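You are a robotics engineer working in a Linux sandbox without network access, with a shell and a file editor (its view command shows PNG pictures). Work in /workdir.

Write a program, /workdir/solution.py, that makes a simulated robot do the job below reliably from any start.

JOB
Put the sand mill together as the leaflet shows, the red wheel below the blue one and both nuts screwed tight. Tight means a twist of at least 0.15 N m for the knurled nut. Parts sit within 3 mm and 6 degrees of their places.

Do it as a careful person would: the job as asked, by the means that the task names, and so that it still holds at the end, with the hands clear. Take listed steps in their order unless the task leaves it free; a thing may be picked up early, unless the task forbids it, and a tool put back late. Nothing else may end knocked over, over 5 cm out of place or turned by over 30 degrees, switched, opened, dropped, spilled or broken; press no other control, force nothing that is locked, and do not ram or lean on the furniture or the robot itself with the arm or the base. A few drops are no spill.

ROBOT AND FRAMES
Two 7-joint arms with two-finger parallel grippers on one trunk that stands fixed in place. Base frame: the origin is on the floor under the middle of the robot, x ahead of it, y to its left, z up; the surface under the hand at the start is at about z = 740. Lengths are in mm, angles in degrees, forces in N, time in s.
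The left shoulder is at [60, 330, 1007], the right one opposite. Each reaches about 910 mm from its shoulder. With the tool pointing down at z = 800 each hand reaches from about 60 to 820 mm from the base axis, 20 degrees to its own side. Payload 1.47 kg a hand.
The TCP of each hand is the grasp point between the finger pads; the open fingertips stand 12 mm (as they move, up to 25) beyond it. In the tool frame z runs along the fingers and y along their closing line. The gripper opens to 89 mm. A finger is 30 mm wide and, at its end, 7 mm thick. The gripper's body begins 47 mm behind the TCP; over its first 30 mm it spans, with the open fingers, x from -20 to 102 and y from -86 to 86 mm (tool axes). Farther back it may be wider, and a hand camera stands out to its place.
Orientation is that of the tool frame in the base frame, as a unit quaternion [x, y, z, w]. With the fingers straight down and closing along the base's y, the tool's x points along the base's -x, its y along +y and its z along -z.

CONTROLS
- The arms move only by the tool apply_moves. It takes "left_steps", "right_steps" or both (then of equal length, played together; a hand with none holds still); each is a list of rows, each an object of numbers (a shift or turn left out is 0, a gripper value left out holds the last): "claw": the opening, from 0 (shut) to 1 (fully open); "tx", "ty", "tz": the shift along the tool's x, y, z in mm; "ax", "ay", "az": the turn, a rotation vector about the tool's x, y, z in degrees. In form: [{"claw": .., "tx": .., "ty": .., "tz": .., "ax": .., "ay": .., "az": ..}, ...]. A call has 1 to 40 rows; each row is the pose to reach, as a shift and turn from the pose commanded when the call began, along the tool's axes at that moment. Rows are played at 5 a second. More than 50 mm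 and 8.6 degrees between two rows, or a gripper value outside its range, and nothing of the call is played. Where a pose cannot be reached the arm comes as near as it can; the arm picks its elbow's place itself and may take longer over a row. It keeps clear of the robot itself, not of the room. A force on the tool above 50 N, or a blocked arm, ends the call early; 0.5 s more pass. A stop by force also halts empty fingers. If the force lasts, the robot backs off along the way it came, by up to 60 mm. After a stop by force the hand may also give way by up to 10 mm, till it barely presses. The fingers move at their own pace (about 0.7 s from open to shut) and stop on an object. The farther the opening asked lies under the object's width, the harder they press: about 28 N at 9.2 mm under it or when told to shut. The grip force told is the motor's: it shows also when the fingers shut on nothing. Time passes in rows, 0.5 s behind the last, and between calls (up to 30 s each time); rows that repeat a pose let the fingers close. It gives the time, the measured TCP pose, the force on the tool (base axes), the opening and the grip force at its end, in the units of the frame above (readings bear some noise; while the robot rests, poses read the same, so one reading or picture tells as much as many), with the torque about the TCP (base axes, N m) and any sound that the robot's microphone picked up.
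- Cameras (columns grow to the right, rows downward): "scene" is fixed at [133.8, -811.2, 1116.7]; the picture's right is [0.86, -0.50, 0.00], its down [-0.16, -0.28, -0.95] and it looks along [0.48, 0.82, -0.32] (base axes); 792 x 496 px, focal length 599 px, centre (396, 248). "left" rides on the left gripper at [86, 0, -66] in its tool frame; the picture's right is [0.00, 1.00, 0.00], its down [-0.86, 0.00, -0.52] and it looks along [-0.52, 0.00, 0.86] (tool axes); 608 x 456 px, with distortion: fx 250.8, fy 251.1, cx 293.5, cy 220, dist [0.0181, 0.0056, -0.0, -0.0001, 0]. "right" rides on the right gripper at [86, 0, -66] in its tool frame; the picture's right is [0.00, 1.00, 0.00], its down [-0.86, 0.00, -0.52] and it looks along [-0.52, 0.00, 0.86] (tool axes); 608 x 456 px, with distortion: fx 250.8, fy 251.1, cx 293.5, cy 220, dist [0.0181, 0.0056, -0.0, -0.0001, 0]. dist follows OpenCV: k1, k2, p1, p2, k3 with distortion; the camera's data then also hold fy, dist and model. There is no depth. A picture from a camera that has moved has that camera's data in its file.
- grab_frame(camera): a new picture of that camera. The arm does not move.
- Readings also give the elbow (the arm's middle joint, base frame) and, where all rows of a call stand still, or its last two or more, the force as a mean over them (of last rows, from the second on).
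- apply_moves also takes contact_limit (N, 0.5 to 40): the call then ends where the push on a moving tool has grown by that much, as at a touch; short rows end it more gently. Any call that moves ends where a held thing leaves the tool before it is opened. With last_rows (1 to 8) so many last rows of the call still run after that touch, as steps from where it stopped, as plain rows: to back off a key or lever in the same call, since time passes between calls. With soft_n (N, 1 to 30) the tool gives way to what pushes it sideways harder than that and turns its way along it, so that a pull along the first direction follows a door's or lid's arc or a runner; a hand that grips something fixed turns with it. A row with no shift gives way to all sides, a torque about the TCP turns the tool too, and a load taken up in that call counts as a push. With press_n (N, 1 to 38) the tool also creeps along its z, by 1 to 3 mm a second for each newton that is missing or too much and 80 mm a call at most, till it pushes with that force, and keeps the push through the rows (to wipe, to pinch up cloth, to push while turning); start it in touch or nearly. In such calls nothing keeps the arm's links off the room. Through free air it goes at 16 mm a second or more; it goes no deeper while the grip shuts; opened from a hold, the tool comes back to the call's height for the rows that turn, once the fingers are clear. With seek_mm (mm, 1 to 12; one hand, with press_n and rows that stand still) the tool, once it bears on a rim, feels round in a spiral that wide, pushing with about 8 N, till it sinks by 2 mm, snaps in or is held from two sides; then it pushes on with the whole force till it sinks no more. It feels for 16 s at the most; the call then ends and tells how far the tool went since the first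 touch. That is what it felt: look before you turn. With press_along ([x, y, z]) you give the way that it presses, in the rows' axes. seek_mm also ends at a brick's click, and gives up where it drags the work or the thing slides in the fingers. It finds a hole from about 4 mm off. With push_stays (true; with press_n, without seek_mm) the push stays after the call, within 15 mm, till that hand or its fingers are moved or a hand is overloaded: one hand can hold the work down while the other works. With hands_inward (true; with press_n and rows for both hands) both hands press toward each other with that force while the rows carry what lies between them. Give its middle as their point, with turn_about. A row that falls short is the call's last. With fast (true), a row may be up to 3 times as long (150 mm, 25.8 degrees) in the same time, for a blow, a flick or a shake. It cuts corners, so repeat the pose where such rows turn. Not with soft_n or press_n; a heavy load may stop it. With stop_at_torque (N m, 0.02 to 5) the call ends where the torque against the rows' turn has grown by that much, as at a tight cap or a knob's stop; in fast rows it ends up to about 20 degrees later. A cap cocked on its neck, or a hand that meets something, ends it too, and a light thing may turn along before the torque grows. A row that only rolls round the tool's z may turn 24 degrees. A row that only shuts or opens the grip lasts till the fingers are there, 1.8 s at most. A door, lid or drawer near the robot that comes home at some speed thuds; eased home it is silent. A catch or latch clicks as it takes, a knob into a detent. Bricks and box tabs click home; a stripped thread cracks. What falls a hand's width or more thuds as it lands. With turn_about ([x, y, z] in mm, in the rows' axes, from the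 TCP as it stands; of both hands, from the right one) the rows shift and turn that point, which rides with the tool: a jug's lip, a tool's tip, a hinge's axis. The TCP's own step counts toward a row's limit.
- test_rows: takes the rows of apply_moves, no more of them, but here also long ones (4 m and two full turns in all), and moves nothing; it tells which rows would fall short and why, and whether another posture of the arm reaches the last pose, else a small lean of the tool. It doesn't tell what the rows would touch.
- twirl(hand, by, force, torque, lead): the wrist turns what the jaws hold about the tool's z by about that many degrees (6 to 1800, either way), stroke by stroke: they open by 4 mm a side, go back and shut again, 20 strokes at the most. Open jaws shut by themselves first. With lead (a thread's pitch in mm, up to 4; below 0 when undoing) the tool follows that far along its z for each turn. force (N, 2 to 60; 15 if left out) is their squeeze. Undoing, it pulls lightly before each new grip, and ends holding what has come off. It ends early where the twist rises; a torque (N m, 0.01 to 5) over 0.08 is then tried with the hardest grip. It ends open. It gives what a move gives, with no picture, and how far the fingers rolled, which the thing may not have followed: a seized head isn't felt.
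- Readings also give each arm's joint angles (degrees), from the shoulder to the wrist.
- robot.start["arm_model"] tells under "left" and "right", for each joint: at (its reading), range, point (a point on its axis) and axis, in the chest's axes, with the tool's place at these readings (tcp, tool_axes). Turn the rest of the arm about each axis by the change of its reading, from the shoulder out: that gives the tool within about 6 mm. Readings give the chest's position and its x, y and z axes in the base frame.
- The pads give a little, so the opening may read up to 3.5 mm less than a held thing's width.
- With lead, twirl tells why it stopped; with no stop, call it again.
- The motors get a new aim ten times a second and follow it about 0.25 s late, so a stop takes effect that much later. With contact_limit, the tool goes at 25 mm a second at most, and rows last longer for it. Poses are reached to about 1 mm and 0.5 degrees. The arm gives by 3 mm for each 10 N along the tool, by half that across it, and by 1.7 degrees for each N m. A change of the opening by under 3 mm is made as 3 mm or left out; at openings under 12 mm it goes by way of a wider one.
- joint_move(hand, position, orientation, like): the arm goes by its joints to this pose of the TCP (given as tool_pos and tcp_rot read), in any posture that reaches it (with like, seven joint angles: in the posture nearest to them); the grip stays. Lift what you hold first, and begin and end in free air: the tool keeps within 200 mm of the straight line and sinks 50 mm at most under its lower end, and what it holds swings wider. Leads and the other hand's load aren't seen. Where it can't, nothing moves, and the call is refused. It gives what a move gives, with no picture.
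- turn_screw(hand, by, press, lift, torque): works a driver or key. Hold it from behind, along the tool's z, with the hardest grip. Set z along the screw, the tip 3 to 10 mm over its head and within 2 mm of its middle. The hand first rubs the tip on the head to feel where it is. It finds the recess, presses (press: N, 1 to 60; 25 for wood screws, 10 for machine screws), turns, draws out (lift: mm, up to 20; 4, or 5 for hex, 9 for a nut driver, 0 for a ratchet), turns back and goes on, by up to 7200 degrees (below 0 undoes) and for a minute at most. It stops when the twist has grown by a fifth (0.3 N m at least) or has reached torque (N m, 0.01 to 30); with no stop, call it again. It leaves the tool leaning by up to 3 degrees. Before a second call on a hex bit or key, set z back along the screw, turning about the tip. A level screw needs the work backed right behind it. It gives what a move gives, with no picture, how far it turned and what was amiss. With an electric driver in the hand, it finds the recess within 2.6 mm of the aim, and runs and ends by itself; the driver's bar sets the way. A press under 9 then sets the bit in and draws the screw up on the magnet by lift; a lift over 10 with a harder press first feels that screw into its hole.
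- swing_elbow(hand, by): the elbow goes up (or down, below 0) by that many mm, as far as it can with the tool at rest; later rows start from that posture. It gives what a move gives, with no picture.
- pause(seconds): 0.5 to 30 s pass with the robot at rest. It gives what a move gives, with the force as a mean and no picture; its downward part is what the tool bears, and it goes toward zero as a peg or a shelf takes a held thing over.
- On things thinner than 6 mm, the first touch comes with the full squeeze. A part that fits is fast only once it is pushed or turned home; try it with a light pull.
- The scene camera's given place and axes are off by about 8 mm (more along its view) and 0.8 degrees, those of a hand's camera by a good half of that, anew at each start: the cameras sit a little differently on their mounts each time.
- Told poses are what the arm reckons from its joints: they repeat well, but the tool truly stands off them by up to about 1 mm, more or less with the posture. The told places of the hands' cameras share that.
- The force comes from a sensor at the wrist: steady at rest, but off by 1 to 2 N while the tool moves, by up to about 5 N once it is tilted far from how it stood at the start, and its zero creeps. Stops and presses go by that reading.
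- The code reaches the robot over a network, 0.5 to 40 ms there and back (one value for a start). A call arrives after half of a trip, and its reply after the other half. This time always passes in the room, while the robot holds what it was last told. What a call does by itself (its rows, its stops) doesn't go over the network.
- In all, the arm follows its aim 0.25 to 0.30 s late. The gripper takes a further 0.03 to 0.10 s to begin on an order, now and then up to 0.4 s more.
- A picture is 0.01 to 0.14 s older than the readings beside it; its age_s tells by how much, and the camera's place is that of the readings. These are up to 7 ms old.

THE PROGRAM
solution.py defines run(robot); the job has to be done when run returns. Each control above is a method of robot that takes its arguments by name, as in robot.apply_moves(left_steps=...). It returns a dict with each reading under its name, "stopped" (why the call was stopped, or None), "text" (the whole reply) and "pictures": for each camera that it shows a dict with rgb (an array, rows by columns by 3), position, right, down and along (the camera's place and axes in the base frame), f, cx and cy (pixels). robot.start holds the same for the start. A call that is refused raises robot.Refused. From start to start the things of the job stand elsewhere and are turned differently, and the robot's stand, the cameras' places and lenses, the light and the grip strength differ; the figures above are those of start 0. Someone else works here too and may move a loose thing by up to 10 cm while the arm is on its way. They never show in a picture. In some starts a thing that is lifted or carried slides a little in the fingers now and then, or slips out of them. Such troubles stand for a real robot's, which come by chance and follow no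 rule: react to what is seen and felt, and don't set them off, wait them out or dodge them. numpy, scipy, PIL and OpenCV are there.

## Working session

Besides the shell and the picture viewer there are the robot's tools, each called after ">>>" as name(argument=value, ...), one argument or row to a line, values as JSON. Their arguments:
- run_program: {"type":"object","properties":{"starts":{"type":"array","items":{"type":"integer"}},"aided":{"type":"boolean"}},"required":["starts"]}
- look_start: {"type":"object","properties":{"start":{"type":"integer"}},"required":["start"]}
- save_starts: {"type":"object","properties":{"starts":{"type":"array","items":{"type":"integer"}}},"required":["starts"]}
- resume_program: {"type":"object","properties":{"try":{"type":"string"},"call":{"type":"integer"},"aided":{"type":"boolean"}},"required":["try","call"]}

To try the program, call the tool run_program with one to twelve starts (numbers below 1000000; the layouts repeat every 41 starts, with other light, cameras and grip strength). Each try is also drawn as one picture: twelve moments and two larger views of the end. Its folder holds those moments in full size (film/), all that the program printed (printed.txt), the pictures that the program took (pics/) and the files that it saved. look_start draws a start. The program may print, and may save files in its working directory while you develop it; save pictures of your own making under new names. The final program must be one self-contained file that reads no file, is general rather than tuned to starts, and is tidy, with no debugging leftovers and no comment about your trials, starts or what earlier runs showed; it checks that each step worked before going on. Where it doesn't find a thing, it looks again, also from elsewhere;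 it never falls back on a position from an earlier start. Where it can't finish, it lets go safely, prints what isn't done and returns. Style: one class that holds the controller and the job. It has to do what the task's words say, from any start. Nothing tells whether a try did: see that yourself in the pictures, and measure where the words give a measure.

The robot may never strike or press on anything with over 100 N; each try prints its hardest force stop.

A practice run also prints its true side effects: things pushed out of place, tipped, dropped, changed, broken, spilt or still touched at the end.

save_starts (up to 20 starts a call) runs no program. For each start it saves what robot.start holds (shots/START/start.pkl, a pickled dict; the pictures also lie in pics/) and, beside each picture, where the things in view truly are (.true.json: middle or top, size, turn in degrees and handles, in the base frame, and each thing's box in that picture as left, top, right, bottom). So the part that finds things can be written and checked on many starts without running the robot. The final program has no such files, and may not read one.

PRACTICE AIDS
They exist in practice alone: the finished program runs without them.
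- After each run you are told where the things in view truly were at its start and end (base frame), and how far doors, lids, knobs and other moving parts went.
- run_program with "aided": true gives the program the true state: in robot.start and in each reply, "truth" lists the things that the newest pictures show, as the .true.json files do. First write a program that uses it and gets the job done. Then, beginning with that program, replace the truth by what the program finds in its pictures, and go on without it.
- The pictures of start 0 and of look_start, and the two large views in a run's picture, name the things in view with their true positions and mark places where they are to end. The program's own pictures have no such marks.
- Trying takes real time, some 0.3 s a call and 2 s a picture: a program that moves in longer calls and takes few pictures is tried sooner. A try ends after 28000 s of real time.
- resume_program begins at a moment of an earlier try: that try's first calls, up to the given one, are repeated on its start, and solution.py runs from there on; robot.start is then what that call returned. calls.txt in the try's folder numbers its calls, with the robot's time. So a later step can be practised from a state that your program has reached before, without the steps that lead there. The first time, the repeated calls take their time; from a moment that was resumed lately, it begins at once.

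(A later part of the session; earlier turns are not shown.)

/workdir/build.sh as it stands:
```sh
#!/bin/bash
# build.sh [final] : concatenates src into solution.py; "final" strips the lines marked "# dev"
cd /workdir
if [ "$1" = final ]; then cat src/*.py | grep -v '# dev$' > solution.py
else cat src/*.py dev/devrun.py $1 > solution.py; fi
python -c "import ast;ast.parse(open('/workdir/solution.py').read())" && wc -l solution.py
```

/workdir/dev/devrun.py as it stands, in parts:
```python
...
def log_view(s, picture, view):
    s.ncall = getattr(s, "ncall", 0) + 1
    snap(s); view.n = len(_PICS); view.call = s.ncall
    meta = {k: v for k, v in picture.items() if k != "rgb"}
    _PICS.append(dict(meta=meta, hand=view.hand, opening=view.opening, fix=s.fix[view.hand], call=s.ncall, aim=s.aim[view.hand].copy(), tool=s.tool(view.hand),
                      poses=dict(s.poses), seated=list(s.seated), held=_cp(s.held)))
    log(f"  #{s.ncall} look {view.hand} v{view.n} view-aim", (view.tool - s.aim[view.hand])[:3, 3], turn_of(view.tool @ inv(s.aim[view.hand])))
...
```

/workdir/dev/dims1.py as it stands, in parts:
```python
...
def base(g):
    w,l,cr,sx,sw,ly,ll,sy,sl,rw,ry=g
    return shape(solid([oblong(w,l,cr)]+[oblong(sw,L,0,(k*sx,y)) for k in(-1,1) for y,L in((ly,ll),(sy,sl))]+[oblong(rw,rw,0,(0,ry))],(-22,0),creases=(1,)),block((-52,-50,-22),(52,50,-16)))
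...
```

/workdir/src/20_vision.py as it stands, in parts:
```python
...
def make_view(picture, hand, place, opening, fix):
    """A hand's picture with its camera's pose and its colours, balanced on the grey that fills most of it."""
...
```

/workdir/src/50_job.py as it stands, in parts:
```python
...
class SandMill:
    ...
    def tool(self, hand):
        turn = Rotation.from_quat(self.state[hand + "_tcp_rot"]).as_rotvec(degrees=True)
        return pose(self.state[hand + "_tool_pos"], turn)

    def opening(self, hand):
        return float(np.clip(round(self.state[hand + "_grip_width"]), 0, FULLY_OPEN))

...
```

>>> run_program(
  starts=[217,218,219,220,221,222,223,224,225,226,227,228],
)

```text
start 217: the program ran to its end; ended at 768 s after 280 calls; force stops 0; side effects: none; picture: runs/065_start217/film.png
truly, at the start (base frame, mm): mill base middle [521.0, 60.0, 751.0], turned -160.0 degrees; catch tub middle [712.0, -254.0, 755.0], turned 94.0 degrees; mill side middle [692.0, 315.0, 847.0], turned -90.0 degrees; mill side middle [692.0, 245.0, 847.0], turned -90.0 degrees; paddle wheel middle [689.0, 127.0, 768.0], turned 0.0 degrees; paddle wheel middle [625.0, 404.0, 768.0], turned 77.0 degrees; mill bridge middle [622.0, -167.0, 763.0], turned -85.0 degrees; mill funnel middle [451.0, -344.0, 771.0], turned 14.0 degrees; mill sieve middle [520.0, -121.0, 750.0], turned 56.0 degrees; knurled nut middle [689.0, -105.0, 746.0], turned -6.0 degrees; knurled nut middle [645.0, -365.0, 746.0], turned -14.0 degrees
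truly, at the end (base frame, mm): mill base middle [516.0, 61.0, 751.0], turned -160.0 degrees; catch tub middle [512.0, 72.0, 772.0], turned 110.0 degrees; mill side middle [477.0, 48.0, 848.0], turned -160.0 degrees; mill side middle [555.0, 76.0, 847.0], turned -160.0 degrees; paddle wheel middle [506.0, 89.0, 824.0], turned -160.0 degrees; paddle wheel middle [520.0, 50.0, 884.0], turned 20.0 degrees; mill bridge middle [521.0, 46.0, 932.0], turned -160.0 degrees; mill funnel middle [516.0, 61.0, 954.0], turned 58.0 degrees; mill sieve middle [516.0, 60.0, 986.0], turned 49.0 degrees; knurled nut middle [490.0, 14.0, 943.0], turned -14.0 degrees; knurled nut middle [567.0, 42.0, 943.0], turned -13.0 degrees
The sand mill is built, and both nuts are tight.

start 218: the program ran to its end; ended at 846 s after 323 calls; force stops 0; side effects: none; picture: runs/065_start218/film.png
truly, at the start (base frame, mm): mill base middle [696.0, 112.0, 751.0], turned -95.0 degrees; catch tub middle [471.0, -121.0, 755.0], turned -51.0 degrees; mill side middle [692.0, 315.0, 847.0], turned -90.0 degrees; mill side middle [692.0, 245.0, 847.0], turned -90.0 degrees; paddle wheel middle [440.0, 175.0, 768.0], turned -60.0 degrees; paddle wheel middle [631.0, 383.0, 768.0], turned -17.0 degrees; mill bridge middle [620.0, -160.0, 763.0], turned -87.0 degrees; mill funnel middle [530.0, -20.0, 771.0], turned -12.0 degrees; mill sieve middle [779.0, -173.0, 750.0], turned -63.0 degrees; knurled nut middle [697.0, -57.0, 746.0], turned 11.0 degrees; knurled nut middle [491.0, -264.0, 746.0], turned -49.0 degrees
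truly, at the end (base frame, mm): mill base middle [620.0, 117.0, 751.0], turned -95.0 degrees; catch tub middle [609.0, 117.0, 772.0], turned 85.0 degrees; mill side middle [616.0, 76.0, 847.0], turned -95.0 degrees; mill side middle [623.0, 158.0, 847.0], turned -95.0 degrees; paddle wheel middle [590.0, 119.0, 824.0], turned 85.0 degrees; paddle wheel middle [632.0, 116.0, 884.0], turned 85.0 degrees; mill bridge middle [637.0, 115.0, 932.0], turned -95.0 degrees; mill funnel middle [622.0, 116.0, 954.0], turned 151.0 degrees; mill sieve middle [622.0, 116.0, 986.0], turned -7.0 degrees; knurled nut middle [652.0, 73.0, 943.0], turned 146.0 degrees; knurled nut middle [659.0, 155.0, 943.0], turned 95.0 degrees
The sand mill is built, and both nuts are tight.

start 219: the program ran to its end; ended at 919 s after 359 calls; force stops 0; side effects: none; picture: runs/065_start219/film.png
truly, at the start (base frame, mm): mill base middle [617.0, 0.0, 751.0], turned -172.0 degrees; catch tub middle [450.0, -80.0, 755.0], turned -67.0 degrees; mill side middle [642.0, 265.0, 847.0], turned -90.0 degrees; mill side middle [642.0, 195.0, 847.0], turned -90.0 degrees; paddle wheel middle [634.0, 111.0, 768.0], turned 12.0 degrees; paddle wheel middle [414.0, 132.0, 768.0], turned -26.0 degrees; mill bridge middle [565.0, -200.0, 763.0], turned -90.0 degrees; mill funnel middle [487.0, -377.0, 759.0], turned -81.0 degrees; mill sieve middle [486.0, -244.0, 750.0], turned 96.0 degrees; knurled nut middle [682.0, -119.0, 746.0], turned -117.0 degrees; knurled nut middle [748.0, 77.0, 746.0], turned 78.0 degrees
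truly, at the end (base frame, mm): mill base middle [584.0, -10.0, 751.0], turned -172.0 degrees; catch tub middle [583.0, 0.0, 772.0], turned -82.0 degrees; mill side middle [543.0, -16.0, 848.0], turned -172.0 degrees; mill side middle [624.0, -3.0, 848.0], turned -172.0 degrees; paddle wheel middle [579.0, 19.0, 824.0], turned 9.0 degrees; paddle wheel middle [586.0, -23.0, 884.0], turned 9.0 degrees; mill bridge middle [586.0, -26.0, 932.0], turned -171.0 degrees; mill funnel middle [584.0, -12.0, 954.0], turned -127.0 degrees; mill sieve middle [584.0, -12.0, 986.0], turned 28.0 degrees; knurled nut middle [549.0, -52.0, 943.0], turned -116.0 degrees; knurled nut middle [630.0, -39.0, 943.0], turned 67.0 degrees
Setback: the bridge has slipped out of the fingers
The sand mill is built, and both nuts are tight.

start 220: the program ran to its end; ended at 802 s after 278 calls; force stops 0; side effects: none; picture: runs/065_start220/film.png
truly, at the start (base frame, mm): mill base middle [585.0, -45.0, 751.0], turned 77.0 degrees; catch tub middle [512.0, -493.0, 755.0], turned -15.0 degrees; mill side middle [592.0, 215.0, 847.0], turned -90.0 degrees; mill side middle [592.0, 145.0, 847.0], turned -90.0 degrees; paddle wheel middle [362.0, 30.0, 768.0], turned 37.0 degrees; paddle wheel middle [555.0, 298.0, 768.0], turned -121.0 degrees; mill bridge middle [520.0, -260.0, 763.0], turned -87.0 degrees; mill funnel middle [404.0, -281.0, 771.0], turned 125.0 degrees; mill sieve middle [387.0, -395.0, 750.0], turned 40.0 degrees; knurled nut middle [379.0, -198.0, 746.0], turned -54.0 degrees; knurled nut middle [654.0, -338.0, 746.0], turned -67.0 degrees
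truly, at the end (base frame, mm): mill base middle [588.0, -48.0, 751.0], turned 77.0 degrees; mill side middle [598.0, -9.0, 848.0], turned 77.0 degrees; mill side middle [579.0, -89.0, 847.0], turned 77.0 degrees; paddle wheel middle [617.0, -55.0, 824.0], turned -104.0 degrees; paddle wheel middle [576.0, -46.0, 884.0], turned -103.0 degrees; mill bridge middle [572.0, -45.0, 932.0], turned 76.0 degrees; mill funnel middle [586.0, -49.0, 954.0], turned 142.0 degrees; mill sieve middle [586.0, -49.0, 986.0], turned 43.0 degrees; knurled nut middle [563.0, -1.0, 943.0], turned -134.0 degrees; knurled nut middle [544.0, -80.0, 943.0], turned 85.0 degrees
The sand mill is built, and both nuts are tight.

start 221: the program ran to its end; ended at 841 s after 334 calls; force stops 0; side effects: none; picture: runs/065_start221/film.png
truly, at the start (base frame, mm): mill base middle [585.0, -37.0, 751.0], turned -141.0 degrees; catch tub middle [517.0, -473.0, 755.0], turned 12.0 degrees; mill side middle [642.0, 215.0, 847.0], turned -90.0 degrees; mill side middle [642.0, 145.0, 847.0], turned -90.0 degrees; paddle wheel middle [410.0, -57.0, 768.0], turned -62.0 degrees; paddle wheel middle [617.0, 300.0, 768.0], turned -133.0 degrees; mill bridge middle [573.0, -270.0, 763.0], turned -87.0 degrees; mill funnel middle [742.0, -373.0, 771.0], turned 91.0 degrees; mill sieve middle [441.0, -363.0, 750.0], turned 54.0 degrees; knurled nut middle [741.0, 54.0, 746.0], turned -110.0 degrees; knurled nut middle [725.0, -10.0, 746.0], turned 4.0 degrees
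truly, at the end (base frame, mm): mill base middle [581.0, -37.0, 751.0], turned -141.0 degrees; mill side middle [548.0, -62.0, 848.0], turned -141.0 degrees; mill side middle [612.0, -10.0, 847.0], turned -141.0 degrees; paddle wheel middle [563.0, -13.0, 824.0], turned 39.0 degrees; paddle wheel middle [590.0, -46.0, 884.0], turned 39.0 degrees; mill bridge middle [591.0, -50.0, 932.0], turned -140.0 degrees; mill funnel middle [581.0, -38.0, 954.0], turned 117.0 degrees; mill sieve middle [581.0, -38.0, 986.0], turned 158.0 degrees; knurled nut middle [572.0, -90.0, 943.0], turned -154.0 degrees; knurled nut middle [635.0, -38.0, 943.0], turned 43.0 degrees
The sand mill is built, and both nuts are tight.

start 222: the program ran to its end; ended at 807 s after 296 calls; force stops 0; side effects: none; picture: runs/065_start222/film.png
truly, at the start (base frame, mm): mill base middle [477.0, -106.0, 751.0], turned 4.0 degrees; catch tub middle [415.0, -290.0, 755.0], turned -12.0 degrees; mill side middle [592.0, 165.0, 847.0], turned -90.0 degrees; mill side middle [592.0, 95.0, 847.0], turned -90.0 degrees; paddle wheel middle [623.0, 248.0, 768.0], turned -38.0 degrees; paddle wheel middle [506.0, 253.0, 768.0], turned -72.0 degrees; mill bridge middle [511.0, -299.0, 763.0], turned -87.0 degrees; mill funnel middle [323.0, -460.0, 771.0], turned 2.0 degrees; mill sieve middle [454.0, -409.0, 750.0], turned -96.0 degrees; knurled nut middle [675.0, -324.0, 746.0], turned 80.0 degrees; knurled nut middle [462.0, -522.0, 746.0], turned 98.0 degrees
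truly, at the end (base frame, mm): mill base middle [473.0, -103.0, 751.0], turned 4.0 degrees; catch tub middle [473.0, -113.0, 772.0], turned 4.0 degrees; mill side middle [514.0, -101.0, 847.0], turned 4.0 degrees; mill side middle [431.0, -107.0, 847.0], turned 4.0 degrees; paddle wheel middle [476.0, -133.0, 824.0], turned 4.0 degrees; paddle wheel middle [472.0, -91.0, 884.0], turned -176.0 degrees; mill bridge middle [471.0, -86.0, 932.0], turned 4.0 degrees; mill funnel middle [472.0, -101.0, 954.0], turned 138.0 degrees; mill sieve middle [472.0, -101.0, 986.0], turned 166.0 degrees; knurled nut middle [512.0, -65.0, 943.0], turned 71.0 degrees; knurled nut middle [429.0, -71.0, 943.0], turned 109.0 degrees
Setback: something is in the way of the right hand
The sand mill is built, and both nuts are tight.

start 223: the program ran to its end; ended at 783 s after 293 calls; force stops 0; side effects: none; picture: runs/065_start223/film.png
truly, at the start (base frame, mm): mill base middle [545.0, -4.0, 751.0], turned 59.0 degrees; catch tub middle [749.0, 12.0, 755.0], turned -92.0 degrees; mill side middle [692.0, 265.0, 847.0], turned -90.0 degrees; mill side middle [692.0, 195.0, 847.0], turned -90.0 degrees; paddle wheel middle [726.0, 138.0, 768.0], turned 7.0 degrees; paddle wheel middle [514.0, 343.0, 768.0], turned 154.0 degrees; mill bridge middle [620.0, -210.0, 763.0], turned -87.0 degrees; mill funnel middle [730.0, -147.0, 771.0], turned 11.0 degrees; mill sieve middle [563.0, -402.0, 750.0], turned -59.0 degrees; knurled nut middle [505.0, -166.0, 746.0], turned -64.0 degrees; knurled nut middle [557.0, -204.0, 746.0], turned 143.0 degrees
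truly, at the end (base frame, mm): mill base middle [547.0, -9.0, 751.0], turned 59.0 degrees; catch tub middle [557.0, -15.0, 772.0], turned -31.0 degrees; mill side middle [569.0, 26.0, 848.0], turned 59.0 degrees; mill side middle [527.0, -44.0, 847.0], turned 59.0 degrees; paddle wheel middle [573.0, -24.0, 824.0], turned 59.0 degrees; paddle wheel middle [537.0, -2.0, 884.0], turned -121.0 degrees; mill bridge middle [534.0, 0.0, 932.0], turned 59.0 degrees; mill funnel middle [546.0, -8.0, 954.0], turned 70.0 degrees; mill sieve middle [547.0, -7.0, 986.0], turned -58.0 degrees; knurled nut middle [496.0, -25.0, 943.0], turned -3.0 degrees; knurled nut middle [538.0, 45.0, 943.0], turned -170.0 degrees
Setback: the blue wheel isn't where it was
The sand mill is built, and both nuts are tight.

start 224: the program ran to its end; ended at 815 s after 290 calls; force stops 0; side effects: none; picture: runs/065_start224/film.png
truly, at the start (base frame, mm): mill base middle [566.0, 60.0, 751.0], turned 111.0 degrees; catch tub middle [649.0, -183.0, 755.0], turned 149.0 degrees; mill side middle [592.0, 265.0, 847.0], turned -90.0 degrees; mill side middle [592.0, 195.0, 847.0], turned -90.0 degrees; paddle wheel middle [571.0, 364.0, 768.0], turned -56.0 degrees; paddle wheel middle [358.0, 73.0, 768.0], turned -15.0 degrees; mill bridge middle [517.0, -217.0, 763.0], turned -92.0 degrees; mill funnel middle [376.0, -125.0, 771.0], turned 13.0 degrees; mill sieve middle [624.0, -280.0, 750.0], turned 118.0 degrees; knurled nut middle [353.0, -211.0, 746.0], turned -111.0 degrees; knurled nut middle [481.0, -127.0, 746.0], turned -109.0 degrees
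truly, at the end (base frame, mm): mill base middle [561.0, 62.0, 751.0], turned 111.0 degrees; catch tub middle [570.0, 66.0, 772.0], turned -159.0 degrees; mill side middle [547.0, 101.0, 848.0], turned 110.0 degrees; mill side middle [576.0, 24.0, 847.0], turned 111.0 degrees; paddle wheel middle [589.0, 72.0, 824.0], turned -69.0 degrees; paddle wheel middle [549.0, 57.0, 884.0], turned -69.0 degrees; mill bridge middle [545.0, 57.0, 932.0], turned 111.0 degrees; mill funnel middle [560.0, 62.0, 954.0], turned -70.0 degrees; mill sieve middle [560.0, 62.0, 986.0], turned 154.0 degrees; knurled nut middle [542.0, 11.0, 943.0], turned 32.0 degrees; knurled nut middle [513.0, 88.0, 943.0], turned -117.0 degrees
The sand mill is built, and both nuts are tight.

start 225: the program ran to its end; ended at 792 s after 286 calls; force stops 0; side effects: none; picture: runs/065_start225/film.png
truly, at the start (base frame, mm): mill base middle [583.0, 82.0, 751.0], turned 77.0 degrees; catch tub middle [698.0, -243.0, 755.0], turned 23.0 degrees; mill side middle [642.0, 365.0, 847.0], turned -90.0 degrees; mill side middle [642.0, 295.0, 847.0], turned -90.0 degrees; paddle wheel middle [387.0, 427.0, 768.0], turned 61.0 degrees; paddle wheel middle [569.0, 459.0, 768.0], turned 99.0 degrees; mill bridge middle [569.0, -100.0, 763.0], turned -92.0 degrees; mill funnel middle [421.0, 71.0, 771.0], turned 151.0 degrees; mill sieve middle [654.0, -114.0, 750.0], turned -88.0 degrees; knurled nut middle [563.0, 211.0, 746.0], turned 81.0 degrees; knurled nut middle [732.0, -24.0, 746.0], turned -89.0 degrees
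truly, at the end (base frame, mm): mill base middle [585.0, 80.0, 751.0], turned 77.0 degrees; catch tub middle [595.0, 77.0, 772.0], turned -13.0 degrees; mill side middle [595.0, 120.0, 847.0], turned 76.0 degrees; mill side middle [576.0, 40.0, 847.0], turned 77.0 degrees; paddle wheel middle [614.0, 74.0, 824.0], turned 77.0 degrees; paddle wheel middle [573.0, 83.0, 884.0], turned 77.0 degrees; mill bridge middle [568.0, 85.0, 932.0], turned 77.0 degrees; mill funnel middle [583.0, 81.0, 954.0], turned -102.0 degrees; mill sieve middle [583.0, 81.0, 986.0], turned -41.0 degrees; knurled nut middle [559.0, 129.0, 943.0], turned -165.0 degrees; knurled nut middle [541.0, 48.0, 943.0], turned 126.0 degrees
The sand mill is built, and both nuts are tight.

start 226: the program ran to its end; ended at 794 s after 286 calls; force stops 0; side effects: none; picture: runs/065_start226/film.png
truly, at the start (base frame, mm): mill base middle [555.0, 74.0, 751.0], turned -60.0 degrees; catch tub middle [381.0, -159.0, 755.0], turned 11.0 degrees; mill side middle [592.0, 315.0, 847.0], turned -90.0 degrees; mill side middle [592.0, 245.0, 847.0], turned -90.0 degrees; paddle wheel middle [540.0, 406.0, 768.0], turned 111.0 degrees; paddle wheel middle [403.0, 136.0, 768.0], turned -83.0 degrees; mill bridge middle [520.0, -160.0, 763.0], turned -87.0 degrees; mill funnel middle [650.0, -256.0, 771.0], turned 9.0 degrees; mill sieve middle [373.0, -18.0, 750.0], turned 49.0 degrees; knurled nut middle [634.0, -74.0, 746.0], turned 75.0 degrees; knurled nut middle [608.0, -146.0, 746.0], turned 49.0 degrees
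truly, at the end (base frame, mm): mill base middle [560.0, 73.0, 751.0], turned -60.0 degrees; catch tub middle [552.0, 68.0, 772.0], turned 120.0 degrees; mill side middle [581.0, 37.0, 847.0], turned -60.0 degrees; mill side middle [538.0, 108.0, 847.0], turned -60.0 degrees; paddle wheel middle [535.0, 58.0, 824.0], turned -59.0 degrees; paddle wheel middle [571.0, 80.0, 884.0], turned -59.0 degrees; mill bridge middle [575.0, 81.0, 932.0], turned -59.0 degrees; mill funnel middle [563.0, 73.0, 954.0], turned -65.0 degrees; mill sieve middle [563.0, 73.0, 986.0], turned 120.0 degrees; knurled nut middle [570.0, 127.0, 943.0], turned -132.0 degrees; knurled nut middle [612.0, 56.0, 943.0], turned 40.0 degrees
The sand mill is built, and both nuts are tight.

start 227: the program ran to its end; ended at 788 s after 294 calls; force stops 0; side effects: none; picture: runs/065_start227/film.png
truly, at the start (base frame, mm): mill base middle [679.0, -29.0, 751.0], turned -25.0 degrees; catch tub middle [755.0, -256.0, 755.0], turned -136.0 degrees; mill side middle [692.0, 215.0, 847.0], turned -90.0 degrees; mill side middle [692.0, 145.0, 847.0], turned -90.0 degrees; paddle wheel middle [452.0, 2.0, 768.0], turned -34.0 degrees; paddle wheel middle [497.0, 194.0, 774.0], turned 171.0 degrees; mill bridge middle [620.0, -260.0, 763.0], turned -87.0 degrees; mill funnel middle [626.0, -443.0, 771.0], turned -103.0 degrees; mill sieve middle [515.0, -202.0, 750.0], turned -61.0 degrees; knurled nut middle [684.0, -270.0, 746.0], turned -35.0 degrees; knurled nut middle [738.0, -167.0, 746.0], turned -110.0 degrees
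truly, at the end (base frame, mm): mill base middle [575.0, -29.0, 751.0], turned -25.0 degrees; catch tub middle [572.0, -39.0, 772.0], turned -25.0 degrees; mill side middle [613.0, -47.0, 847.0], turned -25.0 degrees; mill side middle [537.0, -13.0, 847.0], turned -25.0 degrees; paddle wheel middle [562.0, -57.0, 824.0], turned 156.0 degrees; paddle wheel middle [580.0, -18.0, 884.0], turned 156.0 degrees; mill bridge middle [582.0, -14.0, 932.0], turned -24.0 degrees; mill funnel middle [577.0, -28.0, 954.0], turned -141.0 degrees; mill sieve middle [577.0, -27.0, 986.0], turned -148.0 degrees; knurled nut middle [553.0, 20.0, 943.0], turned 98.0 degrees; knurled nut middle [628.0, -14.0, 943.0], turned 14.0 degrees
The sand mill is built, and both nuts are tight.

start 228: the program ran to its end; ended at 797 s after 312 calls; force stops 0; side effects: none; picture: runs/065_start228/film.png
truly, at the start (base frame, mm): mill base middle [644.0, -40.0, 751.0], turned -94.0 degrees; catch tub middle [685.0, -247.0, 755.0], turned 153.0 degrees; mill side middle [642.0, 165.0, 847.0], turned -90.0 degrees; mill side middle [642.0, 95.0, 847.0], turned -90.0 degrees; paddle wheel middle [461.0, -27.0, 768.0], turned 25.0 degrees; paddle wheel middle [394.0, 213.0, 768.0], turned -131.0 degrees; mill bridge middle [570.0, -310.0, 763.0], turned -87.0 degrees; mill funnel middle [589.0, -200.0, 771.0], turned 127.0 degrees; mill sieve middle [443.0, -510.0, 750.0], turned -73.0 degrees; knurled nut middle [479.0, -175.0, 746.0], turned -22.0 degrees; knurled nut middle [679.0, -168.0, 746.0], turned 135.0 degrees
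truly, at the end (base frame, mm): mill base middle [597.0, -34.0, 751.0], turned -94.0 degrees; catch tub middle [587.0, -34.0, 772.0], turned 176.0 degrees; mill side middle [593.0, -75.0, 847.0], turned -94.0 degrees; mill side middle [599.0, 7.0, 847.0], turned -94.0 degrees; paddle wheel middle [567.0, -32.0, 824.0], turned 86.0 degrees; paddle wheel middle [609.0, -34.0, 884.0], turned -94.0 degrees; mill bridge middle [613.0, -35.0, 932.0], turned -94.0 degrees; mill funnel middle [598.0, -34.0, 954.0], turned -58.0 degrees; mill sieve middle [599.0, -34.0, 986.0], turned -93.0 degrees; knurled nut middle [630.0, -77.0, 943.0], turned 36.0 degrees; knurled nut middle [636.0, 5.0, 943.0], turned -135.0 degrees
Setback: the tub isn't where it was
The sand mill is built, and both nuts are tight.
```

```bash
cd /workdir && cat > /tmp/meas.py <<'E'
import numpy as np
# start: base(x,y,yaw), tub, side, side, red, blue, bridge, funnel, sieve, nut, nut  (true end places as told)
D={
217:[(516,61,-160),(512,72,110),(477,48,-160),(555,76,-160),(506,89,-160),(520,50,20),(521,46,-160),(516,61),(516,60),(490,14),(567,42)],
218:[(620,117,-95),(609,117,85),(616,76,-95),(623,158,-95),(590,119,85),(632,116,85),(637,115,-95),(622,116),(622,116),(652,73),(659,155)],
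219:[(584,-10,-172),(583,0,-82),(543,-16,-172),(624,-3,-172),(579,19,9),(586,-23,9),(586,-26,-171),(584,-12),(584,-12),(549,-52),(630,-39)],
220:[(588,-48,77),None,(598,-9,77),(579,-89,77),(617,-55,-104),(576,-46,-103),(572,-45,76),(586,-49),(586,-49),(563,-1),(544,-80)],
221:[(581,-37,-141),None,(548,-62,-141),(612,-10,-141),(563,-13,39),(590,-46,39),(591,-50,-140),(581,-38),(581,-38),(572,-90),(635,-38)],
222:[(473,-103,4),(473,-113,4),(514,-101,4),(431,-107,4),(476,-133,4),(472,-91,-176),(471,-86,4),(472,-101),(472,-101),(512,-65),(429,-71)],
223:[(547,-9,59),(557,-15,-31),(569,26,59),(527,-44,59),(573,-24,59),(537,-2,-121),(534,0,59),(546,-8),(547,-7),(496,-25),(538,45)],
224:[(561,62,111),(570,66,-159),(547,101,110),(576,24,111),(589,72,-69),(549,57,-69),(545,57,111),(560,62),(560,62),(542,11),(513,88)],
225:[(585,80,77),(595,77,-13),(595,120,76),(576,40,77),(614,74,77),(573,83,77),(568,85,77),(583,81),(583,81),(559,129),(541,48)],
226:[(560,73,-60),(552,68,120),(581,37,-60),(538,108,-60),(535,58,-59),(571,80,-59),(575,81,-59),(563,73),(563,73),(570,127),(612,56)],
227:[(575,-29,-25),(572,-39,-25),(613,-47,-25),(537,-13,-25),(562,-57,156),(580,-18,156),(582,-14,-24),(577,-28),(577,-27),(553,20),(628,-14)],
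228:[(597,-34,-94),(587,-34,176),(593,-75,-94),(599,7,-94),(567,-32,86),(609,-34,-94),(613,-35,-94),(598,-34),(599,-34),(630,-77),(636,5)]}
N=['tub','side','side','red','blue','bridge','funnel','sieve','nut','nut']
S=[(0,-10.5),(41.5,-.5),(41.5,-.5),(0,-30),(0,13),(0,17.5),(0,2.5),(0,2.5),(41.5,36.5),(41.5,36.5)]
for s,r in D.items():
    x,y,a=r[0]; c,n=np.cos(np.radians(a)),np.sin(np.radians(a)); e=[];t=[]
    for p,q,nm in zip(r[1:],S,N):
        if p is None: continue
        d=np.array([c*(p[0]-x)+n*(p[1]-y),-n*(p[0]-x)+c*(p[1]-y)]); d[0]=abs(d[0])
        e.append((round(float(np.hypot(*(d-q))),1),nm))
        if len(p)>2: t.append(abs((p[2]-a+45)%90-45))
    print(s,max(e),max(t))
E
python3 /tmp/meas.py; head -5 runs/065_start222/calls.txt | cut -c1-200; grep -c twirl runs/065_start22*/calls.txt | tr '\n' ' '; echo; grep -n "twirl" runs/065_start220/calls.txt | cut -c1-260; grep -n -i "stop\|touch" runs/065_start222/calls.txt | cut -c1-220 | head -20
```

```text
217 (2.5, 'funnel') 0
218 (1.1, 'tub') 0
219 (1.4, 'nut') 1
220 (2.1, 'nut') 1
221 (1.8, 'sieve') 1
222 (1.5, 'nut') 0
223 (2.3, 'sieve') 0
224 (1.6, 'sieve') 1
225 (1.1, 'bridge') 1
226 (1.5, 'sieve') 1
227 (1.6, 'nut') 1
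228 (1.5, 'funnel') 0
1 1.3 s apply_moves
2 6.6 s joint_move
3 7.6 s apply_moves
4 9.6 s joint_move
5 11.4 s joint_move
runs/065_start220/calls.txt:8 runs/065_start221/calls.txt:8 runs/065_start222/calls.txt:8 runs/065_start223/calls.txt:8 runs/065_start224/calls.txt:8 runs/065_start225/calls.txt:8 runs/065_start226/calls.txt:8 runs/065_start227/calls.txt:8 runs/065_start228/calls.txt:7 
200:200 410.6 s twirl
201:201 471.8 s twirl
202:202 507.3 s twirl
203:203 519.2 s twirl
223:223 612.5 s twirl
224:224 673.5 s twirl
225:225 707.9 s twirl
226:226 720.1 s twirl
```

```bash
cd /workdir && python3 - <<'E'
import glob,cv2,numpy as np
rows=[]
for s in (220,221):
    ps=sorted(glob.glob(f'runs/065_start{s}/pics/*.png'))
    ps=[p for p in ps if 'scene' not in p]
    sel=[ps[-1],ps[-2],ps[-3],ps[-4]]
    ims=[]
    for p in sel:
        im=cv2.resize(cv2.imread(p)[70:340,160:440],None,fx=1.5,fy=1.5,interpolation=cv2.INTER_CUBIC)
        cv2.putText(im,f'{s} {p.split("/")[-1]}',(5,18),0,0.55,(0,0,255),2); ims.append(im)
    rows.append(np.hstack(ims))
cv2.imwrite('/tmp/chk065.png',np.vstack(rows))
E
```

```text
(no output)
```

View /tmp/chk065.png

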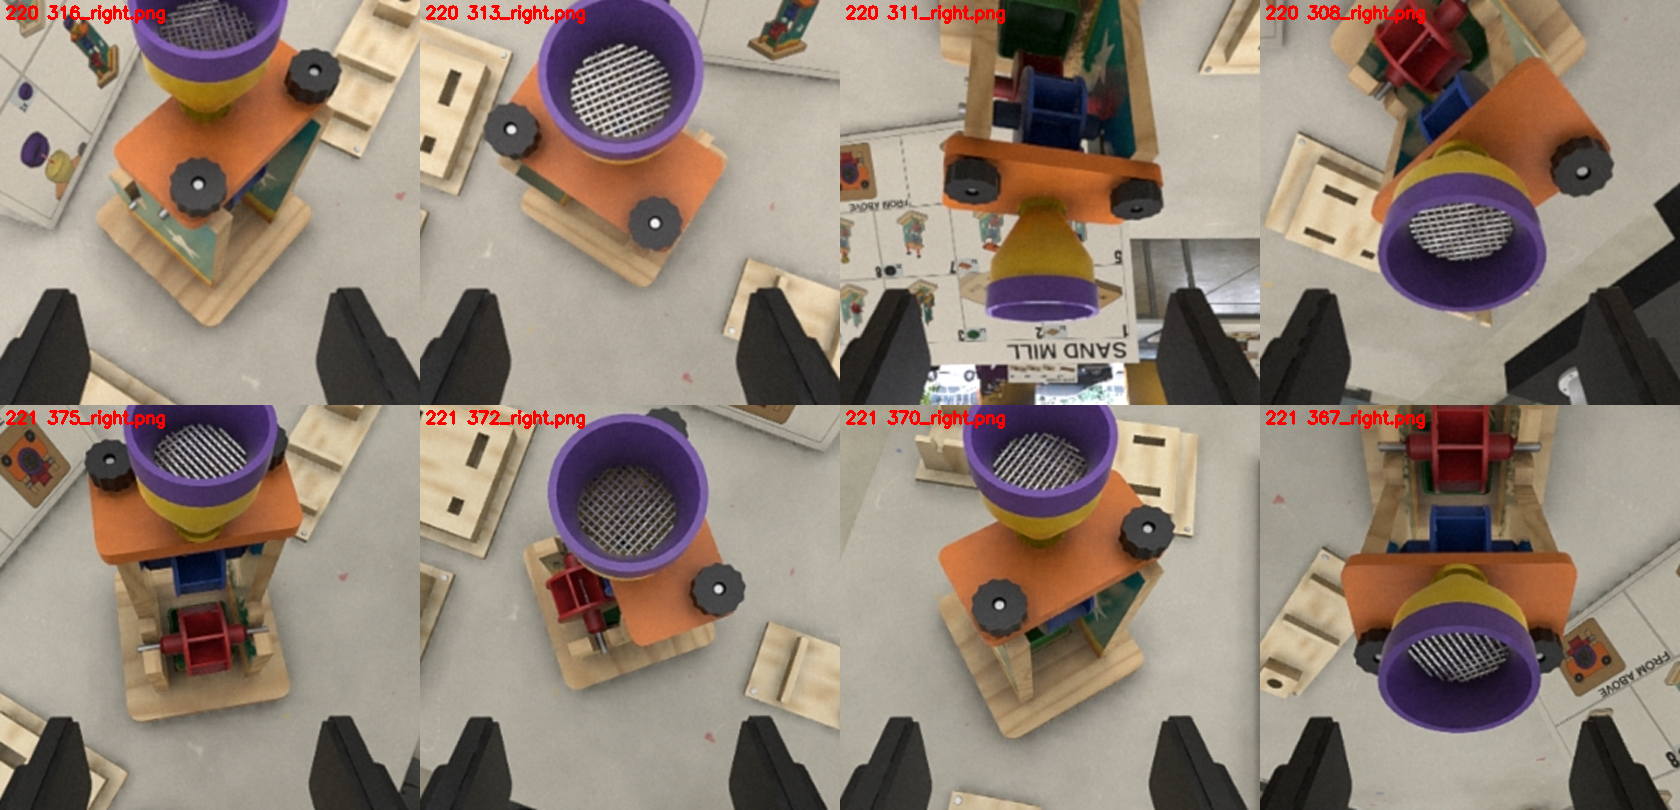

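```bash
cd /workdir && grep -n -B8 -A2 pause runs/065_start222/calls.txt | cut -c1-80; ls runs/065_start222/pics/*.png | xargs -n1 basename | tr '\n' ' '
```

```text
211-211 670.0 s apply_moves
212-212 671.2 s apply_moves
213-213 673.2 s apply_moves
214-214 676.1 s joint_move
215-215 676.2 s grab_frame
216-216 677.0 s apply_moves
217-217 681.5 s apply_moves
218-218 683.1 s apply_moves
219:219 684.1 s pause
220-220 685.8 s joint_move
221-221 687.7 s joint_move
000_left.png 000_right.png 000_scene.png 007_left.png 010_left.png 012_left.png 015_left.png 017_left.png 021_right.png 023_right.png 026_right.png 029_right.png 031_right.png 034_right.png 036_right.png 039_right.png 044_left.png 046_left.png 049_left.png 055_right.png 061_right.png 064_right.png 067_right.png 074_right.png 079_left.png 085_left.png 089_left.png 091_left.png 097_left.png 101_left.png 107_left.png 110_left.png 113_left.png 125_left.png 129_left.png 135_left.png 140_left.png 142_left.png 148_left.png 154_left.png 160_left.png 164_left.png 166_left.png 173_left.png 180_right.png 185_right.png 188_right.png 191_right.png 196_right.png 200_right.png 206_right.png 209_right.png 211_right.png 227_right.png 233_right.png 236_right.png 238_right.png 252_right.png 259_left.png 261_left.png 263_left.png 266_left.png 268_left.png 271_right.png 273_right.png 275_right.png 277_right.png 279_right.png 282_right.png 288_right.png 291_right.png 293_right.png 303_right.png 308_right.png 313_right.png 318_right.png 320_right.png 329_right.png 331_right.png 333_right.png 335_right.png 
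```

```bash
cd /workdir && python3 - <<'E'
import cv2,numpy as np
ims=[]
for n in ('252_right','277_right','282_right'):
    im=cv2.imread(f'runs/065_start222/pics/{n}.png'); cv2.putText(im,n,(5,18),0,0.55,(0,0,255),2); ims.append(im)
cv2.imwrite('/tmp/c222.png',np.hstack(ims))
E
```

```text
(no output)
```

View /tmp/c222.png

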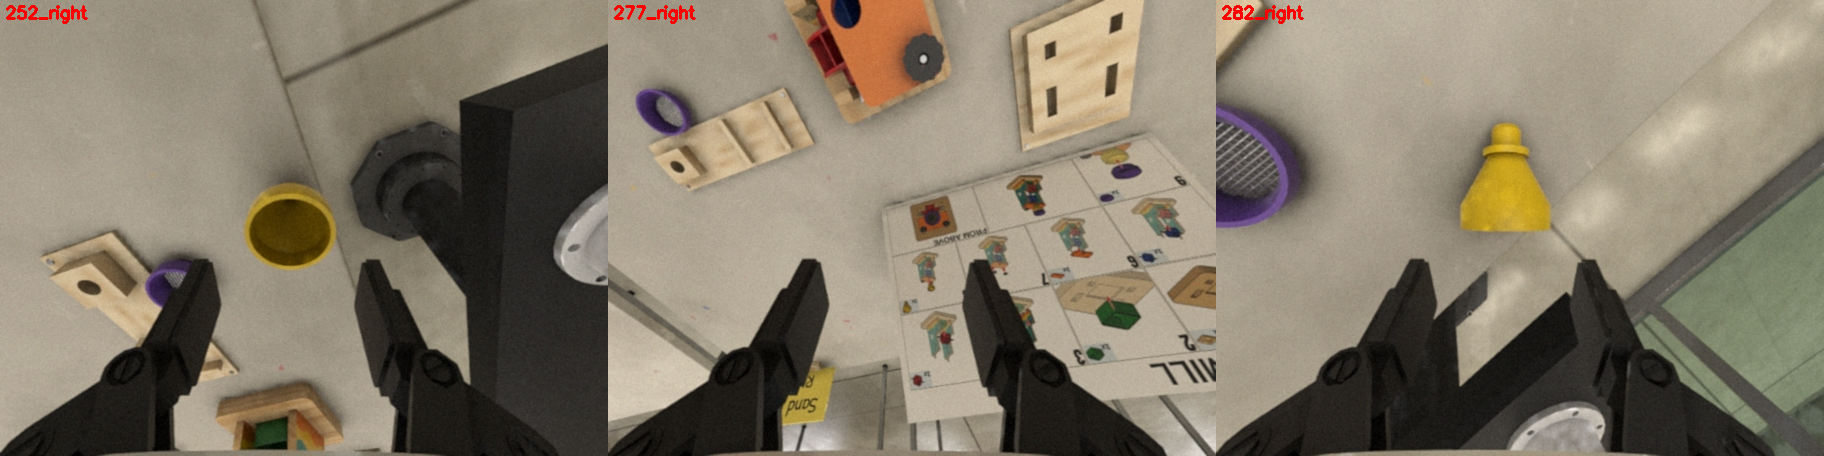

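```bash
cd /workdir && cp solution.py final_065.py && rm -rf src_065 && cp -r src src_065 && cat dev/devrun.py; cat dev/x_198.py
```

```text
# ================= dev helpers
import pickle as _pickle, time as _time, traceback as _tb
np.set_printoptions(precision=2, suppress=True, linewidth=220)
import copy as _copy
def _cp(h): return h and dict(name=h.name, hand=h.hand, tool=h.hold.tool.copy(), width=h.hold.width)
_LOG = []
_PICS = []
def log(*a):
    _LOG.append(" ".join(str(round(x, 2)) if isinstance(x, float) else str(x) for x in a))
def p6(T):
    return np.r_[T[:3, 3], turn_of(T)]
def log_call(s, control, a):
    s.ncall = getattr(s, "ncall", 0) + 1
    h = a.get("hand") or ("right" if "right_steps" in a else "left")
    st = s.state
    opts = {k: v for k, v in a.items() if k not in ("left_steps", "right_steps", "hand", "position", "orientation", "like")}
    log(f"  #{s.ncall} {st['time_s']}s cpu{_time.process_time():.0f} {control} {h[0]} n{len(a.get(h + '_steps', ()))} {opts or ''} pos{st[h + '_tool_pos']} q{np.round(st[h + '_joint angles']).astype(int).tolist()}",
        f"F{st[h + '_ft_force']} M{st[h + '_ft_torque']} w{st[h + '_grip_width']}/{st[h + '_finger_force']}", st["stopped"] or "")
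    extra = [l for l in st["text"].split("\n") if not l.startswith(("left_", "right_", "time_s", "chest", "left joints allow", "right joints allow"))]
    if extra: log("     TEXT", extra)
_SNAP = {}
def snap(s):
    _SNAP[s.ncall] = _copy.deepcopy(dict(poses=s.poses, seated=s.seated, held=s.held, fix=s.fix, aim=s.aim, ground=s.ground, state={k: v for k, v in s.state.items() if k != "pictures"}))
def restore(s, run, call):
    d = _pickle.load(open(f"/workdir/runs/{run}/dev.pkl", "rb"))
    vars(s).update(d["snap"][call]); s.fixtures = d["fixtures"]; s.ncall = call
def log_miss(s, h):
    snap(s)
    D = s.tool(h) @ inv(s.aim[h])
    _LOG[-1] += f" miss{(s.tool(h) - s.aim[h])[:3, 3]}{turn_of(D)}"
def log_view(s, picture, view):
    s.ncall = getattr(s, "ncall", 0) + 1
    snap(s); view.n = len(_PICS); view.call = s.ncall
    meta = {k: v for k, v in picture.items() if k != "rgb"}
    _PICS.append(dict(meta=meta, hand=view.hand, opening=view.opening, fix=s.fix[view.hand], call=s.ncall, aim=s.aim[view.hand].copy(), tool=s.tool(view.hand),
                      poses=dict(s.poses), seated=list(s.seated), held=_cp(s.held)))
    log(f"  #{s.ncall} look {view.hand} v{view.n} view-aim", (view.tool - s.aim[view.hand])[:3, 3], turn_of(view.tool @ inv(s.aim[view.hand])))
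def dev_main(mill):
    mill.build()
RESUME = None
def run(robot):
    if RESUME:
        robot.start.update({k: v for k, v in _pickle.load(open(f"/workdir/runs/{RESUME[0]}/dev.pkl", "rb"))["start"].items() if k not in robot.start})
    mill = SandMill(robot)
    if RESUME: restore(mill, *RESUME)
    try:
        dev_main(mill)
    except BaseException:
        log(_tb.format_exc()); print(_tb.format_exc()[-600:])
    finally:
        open("log.txt", "w").write("\n".join(_LOG) + "\n")
        _pickle.dump(dict(pics=_PICS, start={k: v for k, v in robot.start.items() if k != "pictures"}, fix=mill.fix,
                          poses=mill.poses, snap=_SNAP, fixtures=mill.fixtures), open("dev.pkl", "wb"))
        print("t", mill.state["time_s"], "cpu", round(_time.process_time()), "pics", len(_PICS))
RESUME = ("062_start198", 271)
def dev_main(m):
    m.held.taken = variant(m.held.hold)
    m.sight_grip(m.look(m.held.hand))
    m.build()
```

```bash
cd /workdir && python3 - <<'E'
p='/workdir/dev/devrun.py'; s=open(p).read()
s=s.replace('def dev_main(mill):','''def _look(s, hand):
    picture = s.robot.grab_frame(camera=hand)["pictures"][hand]
    view = make_view(picture, hand, s.tool(hand)[:3, 3], s.opening(hand), s.fix[hand])
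    log_view(s, picture, view)
    return view
SandMill.look = _look
def dev_main(mill):''',1)
open(p,'w').write(s)
E
./build.sh
```

```text
1932 solution.py
```

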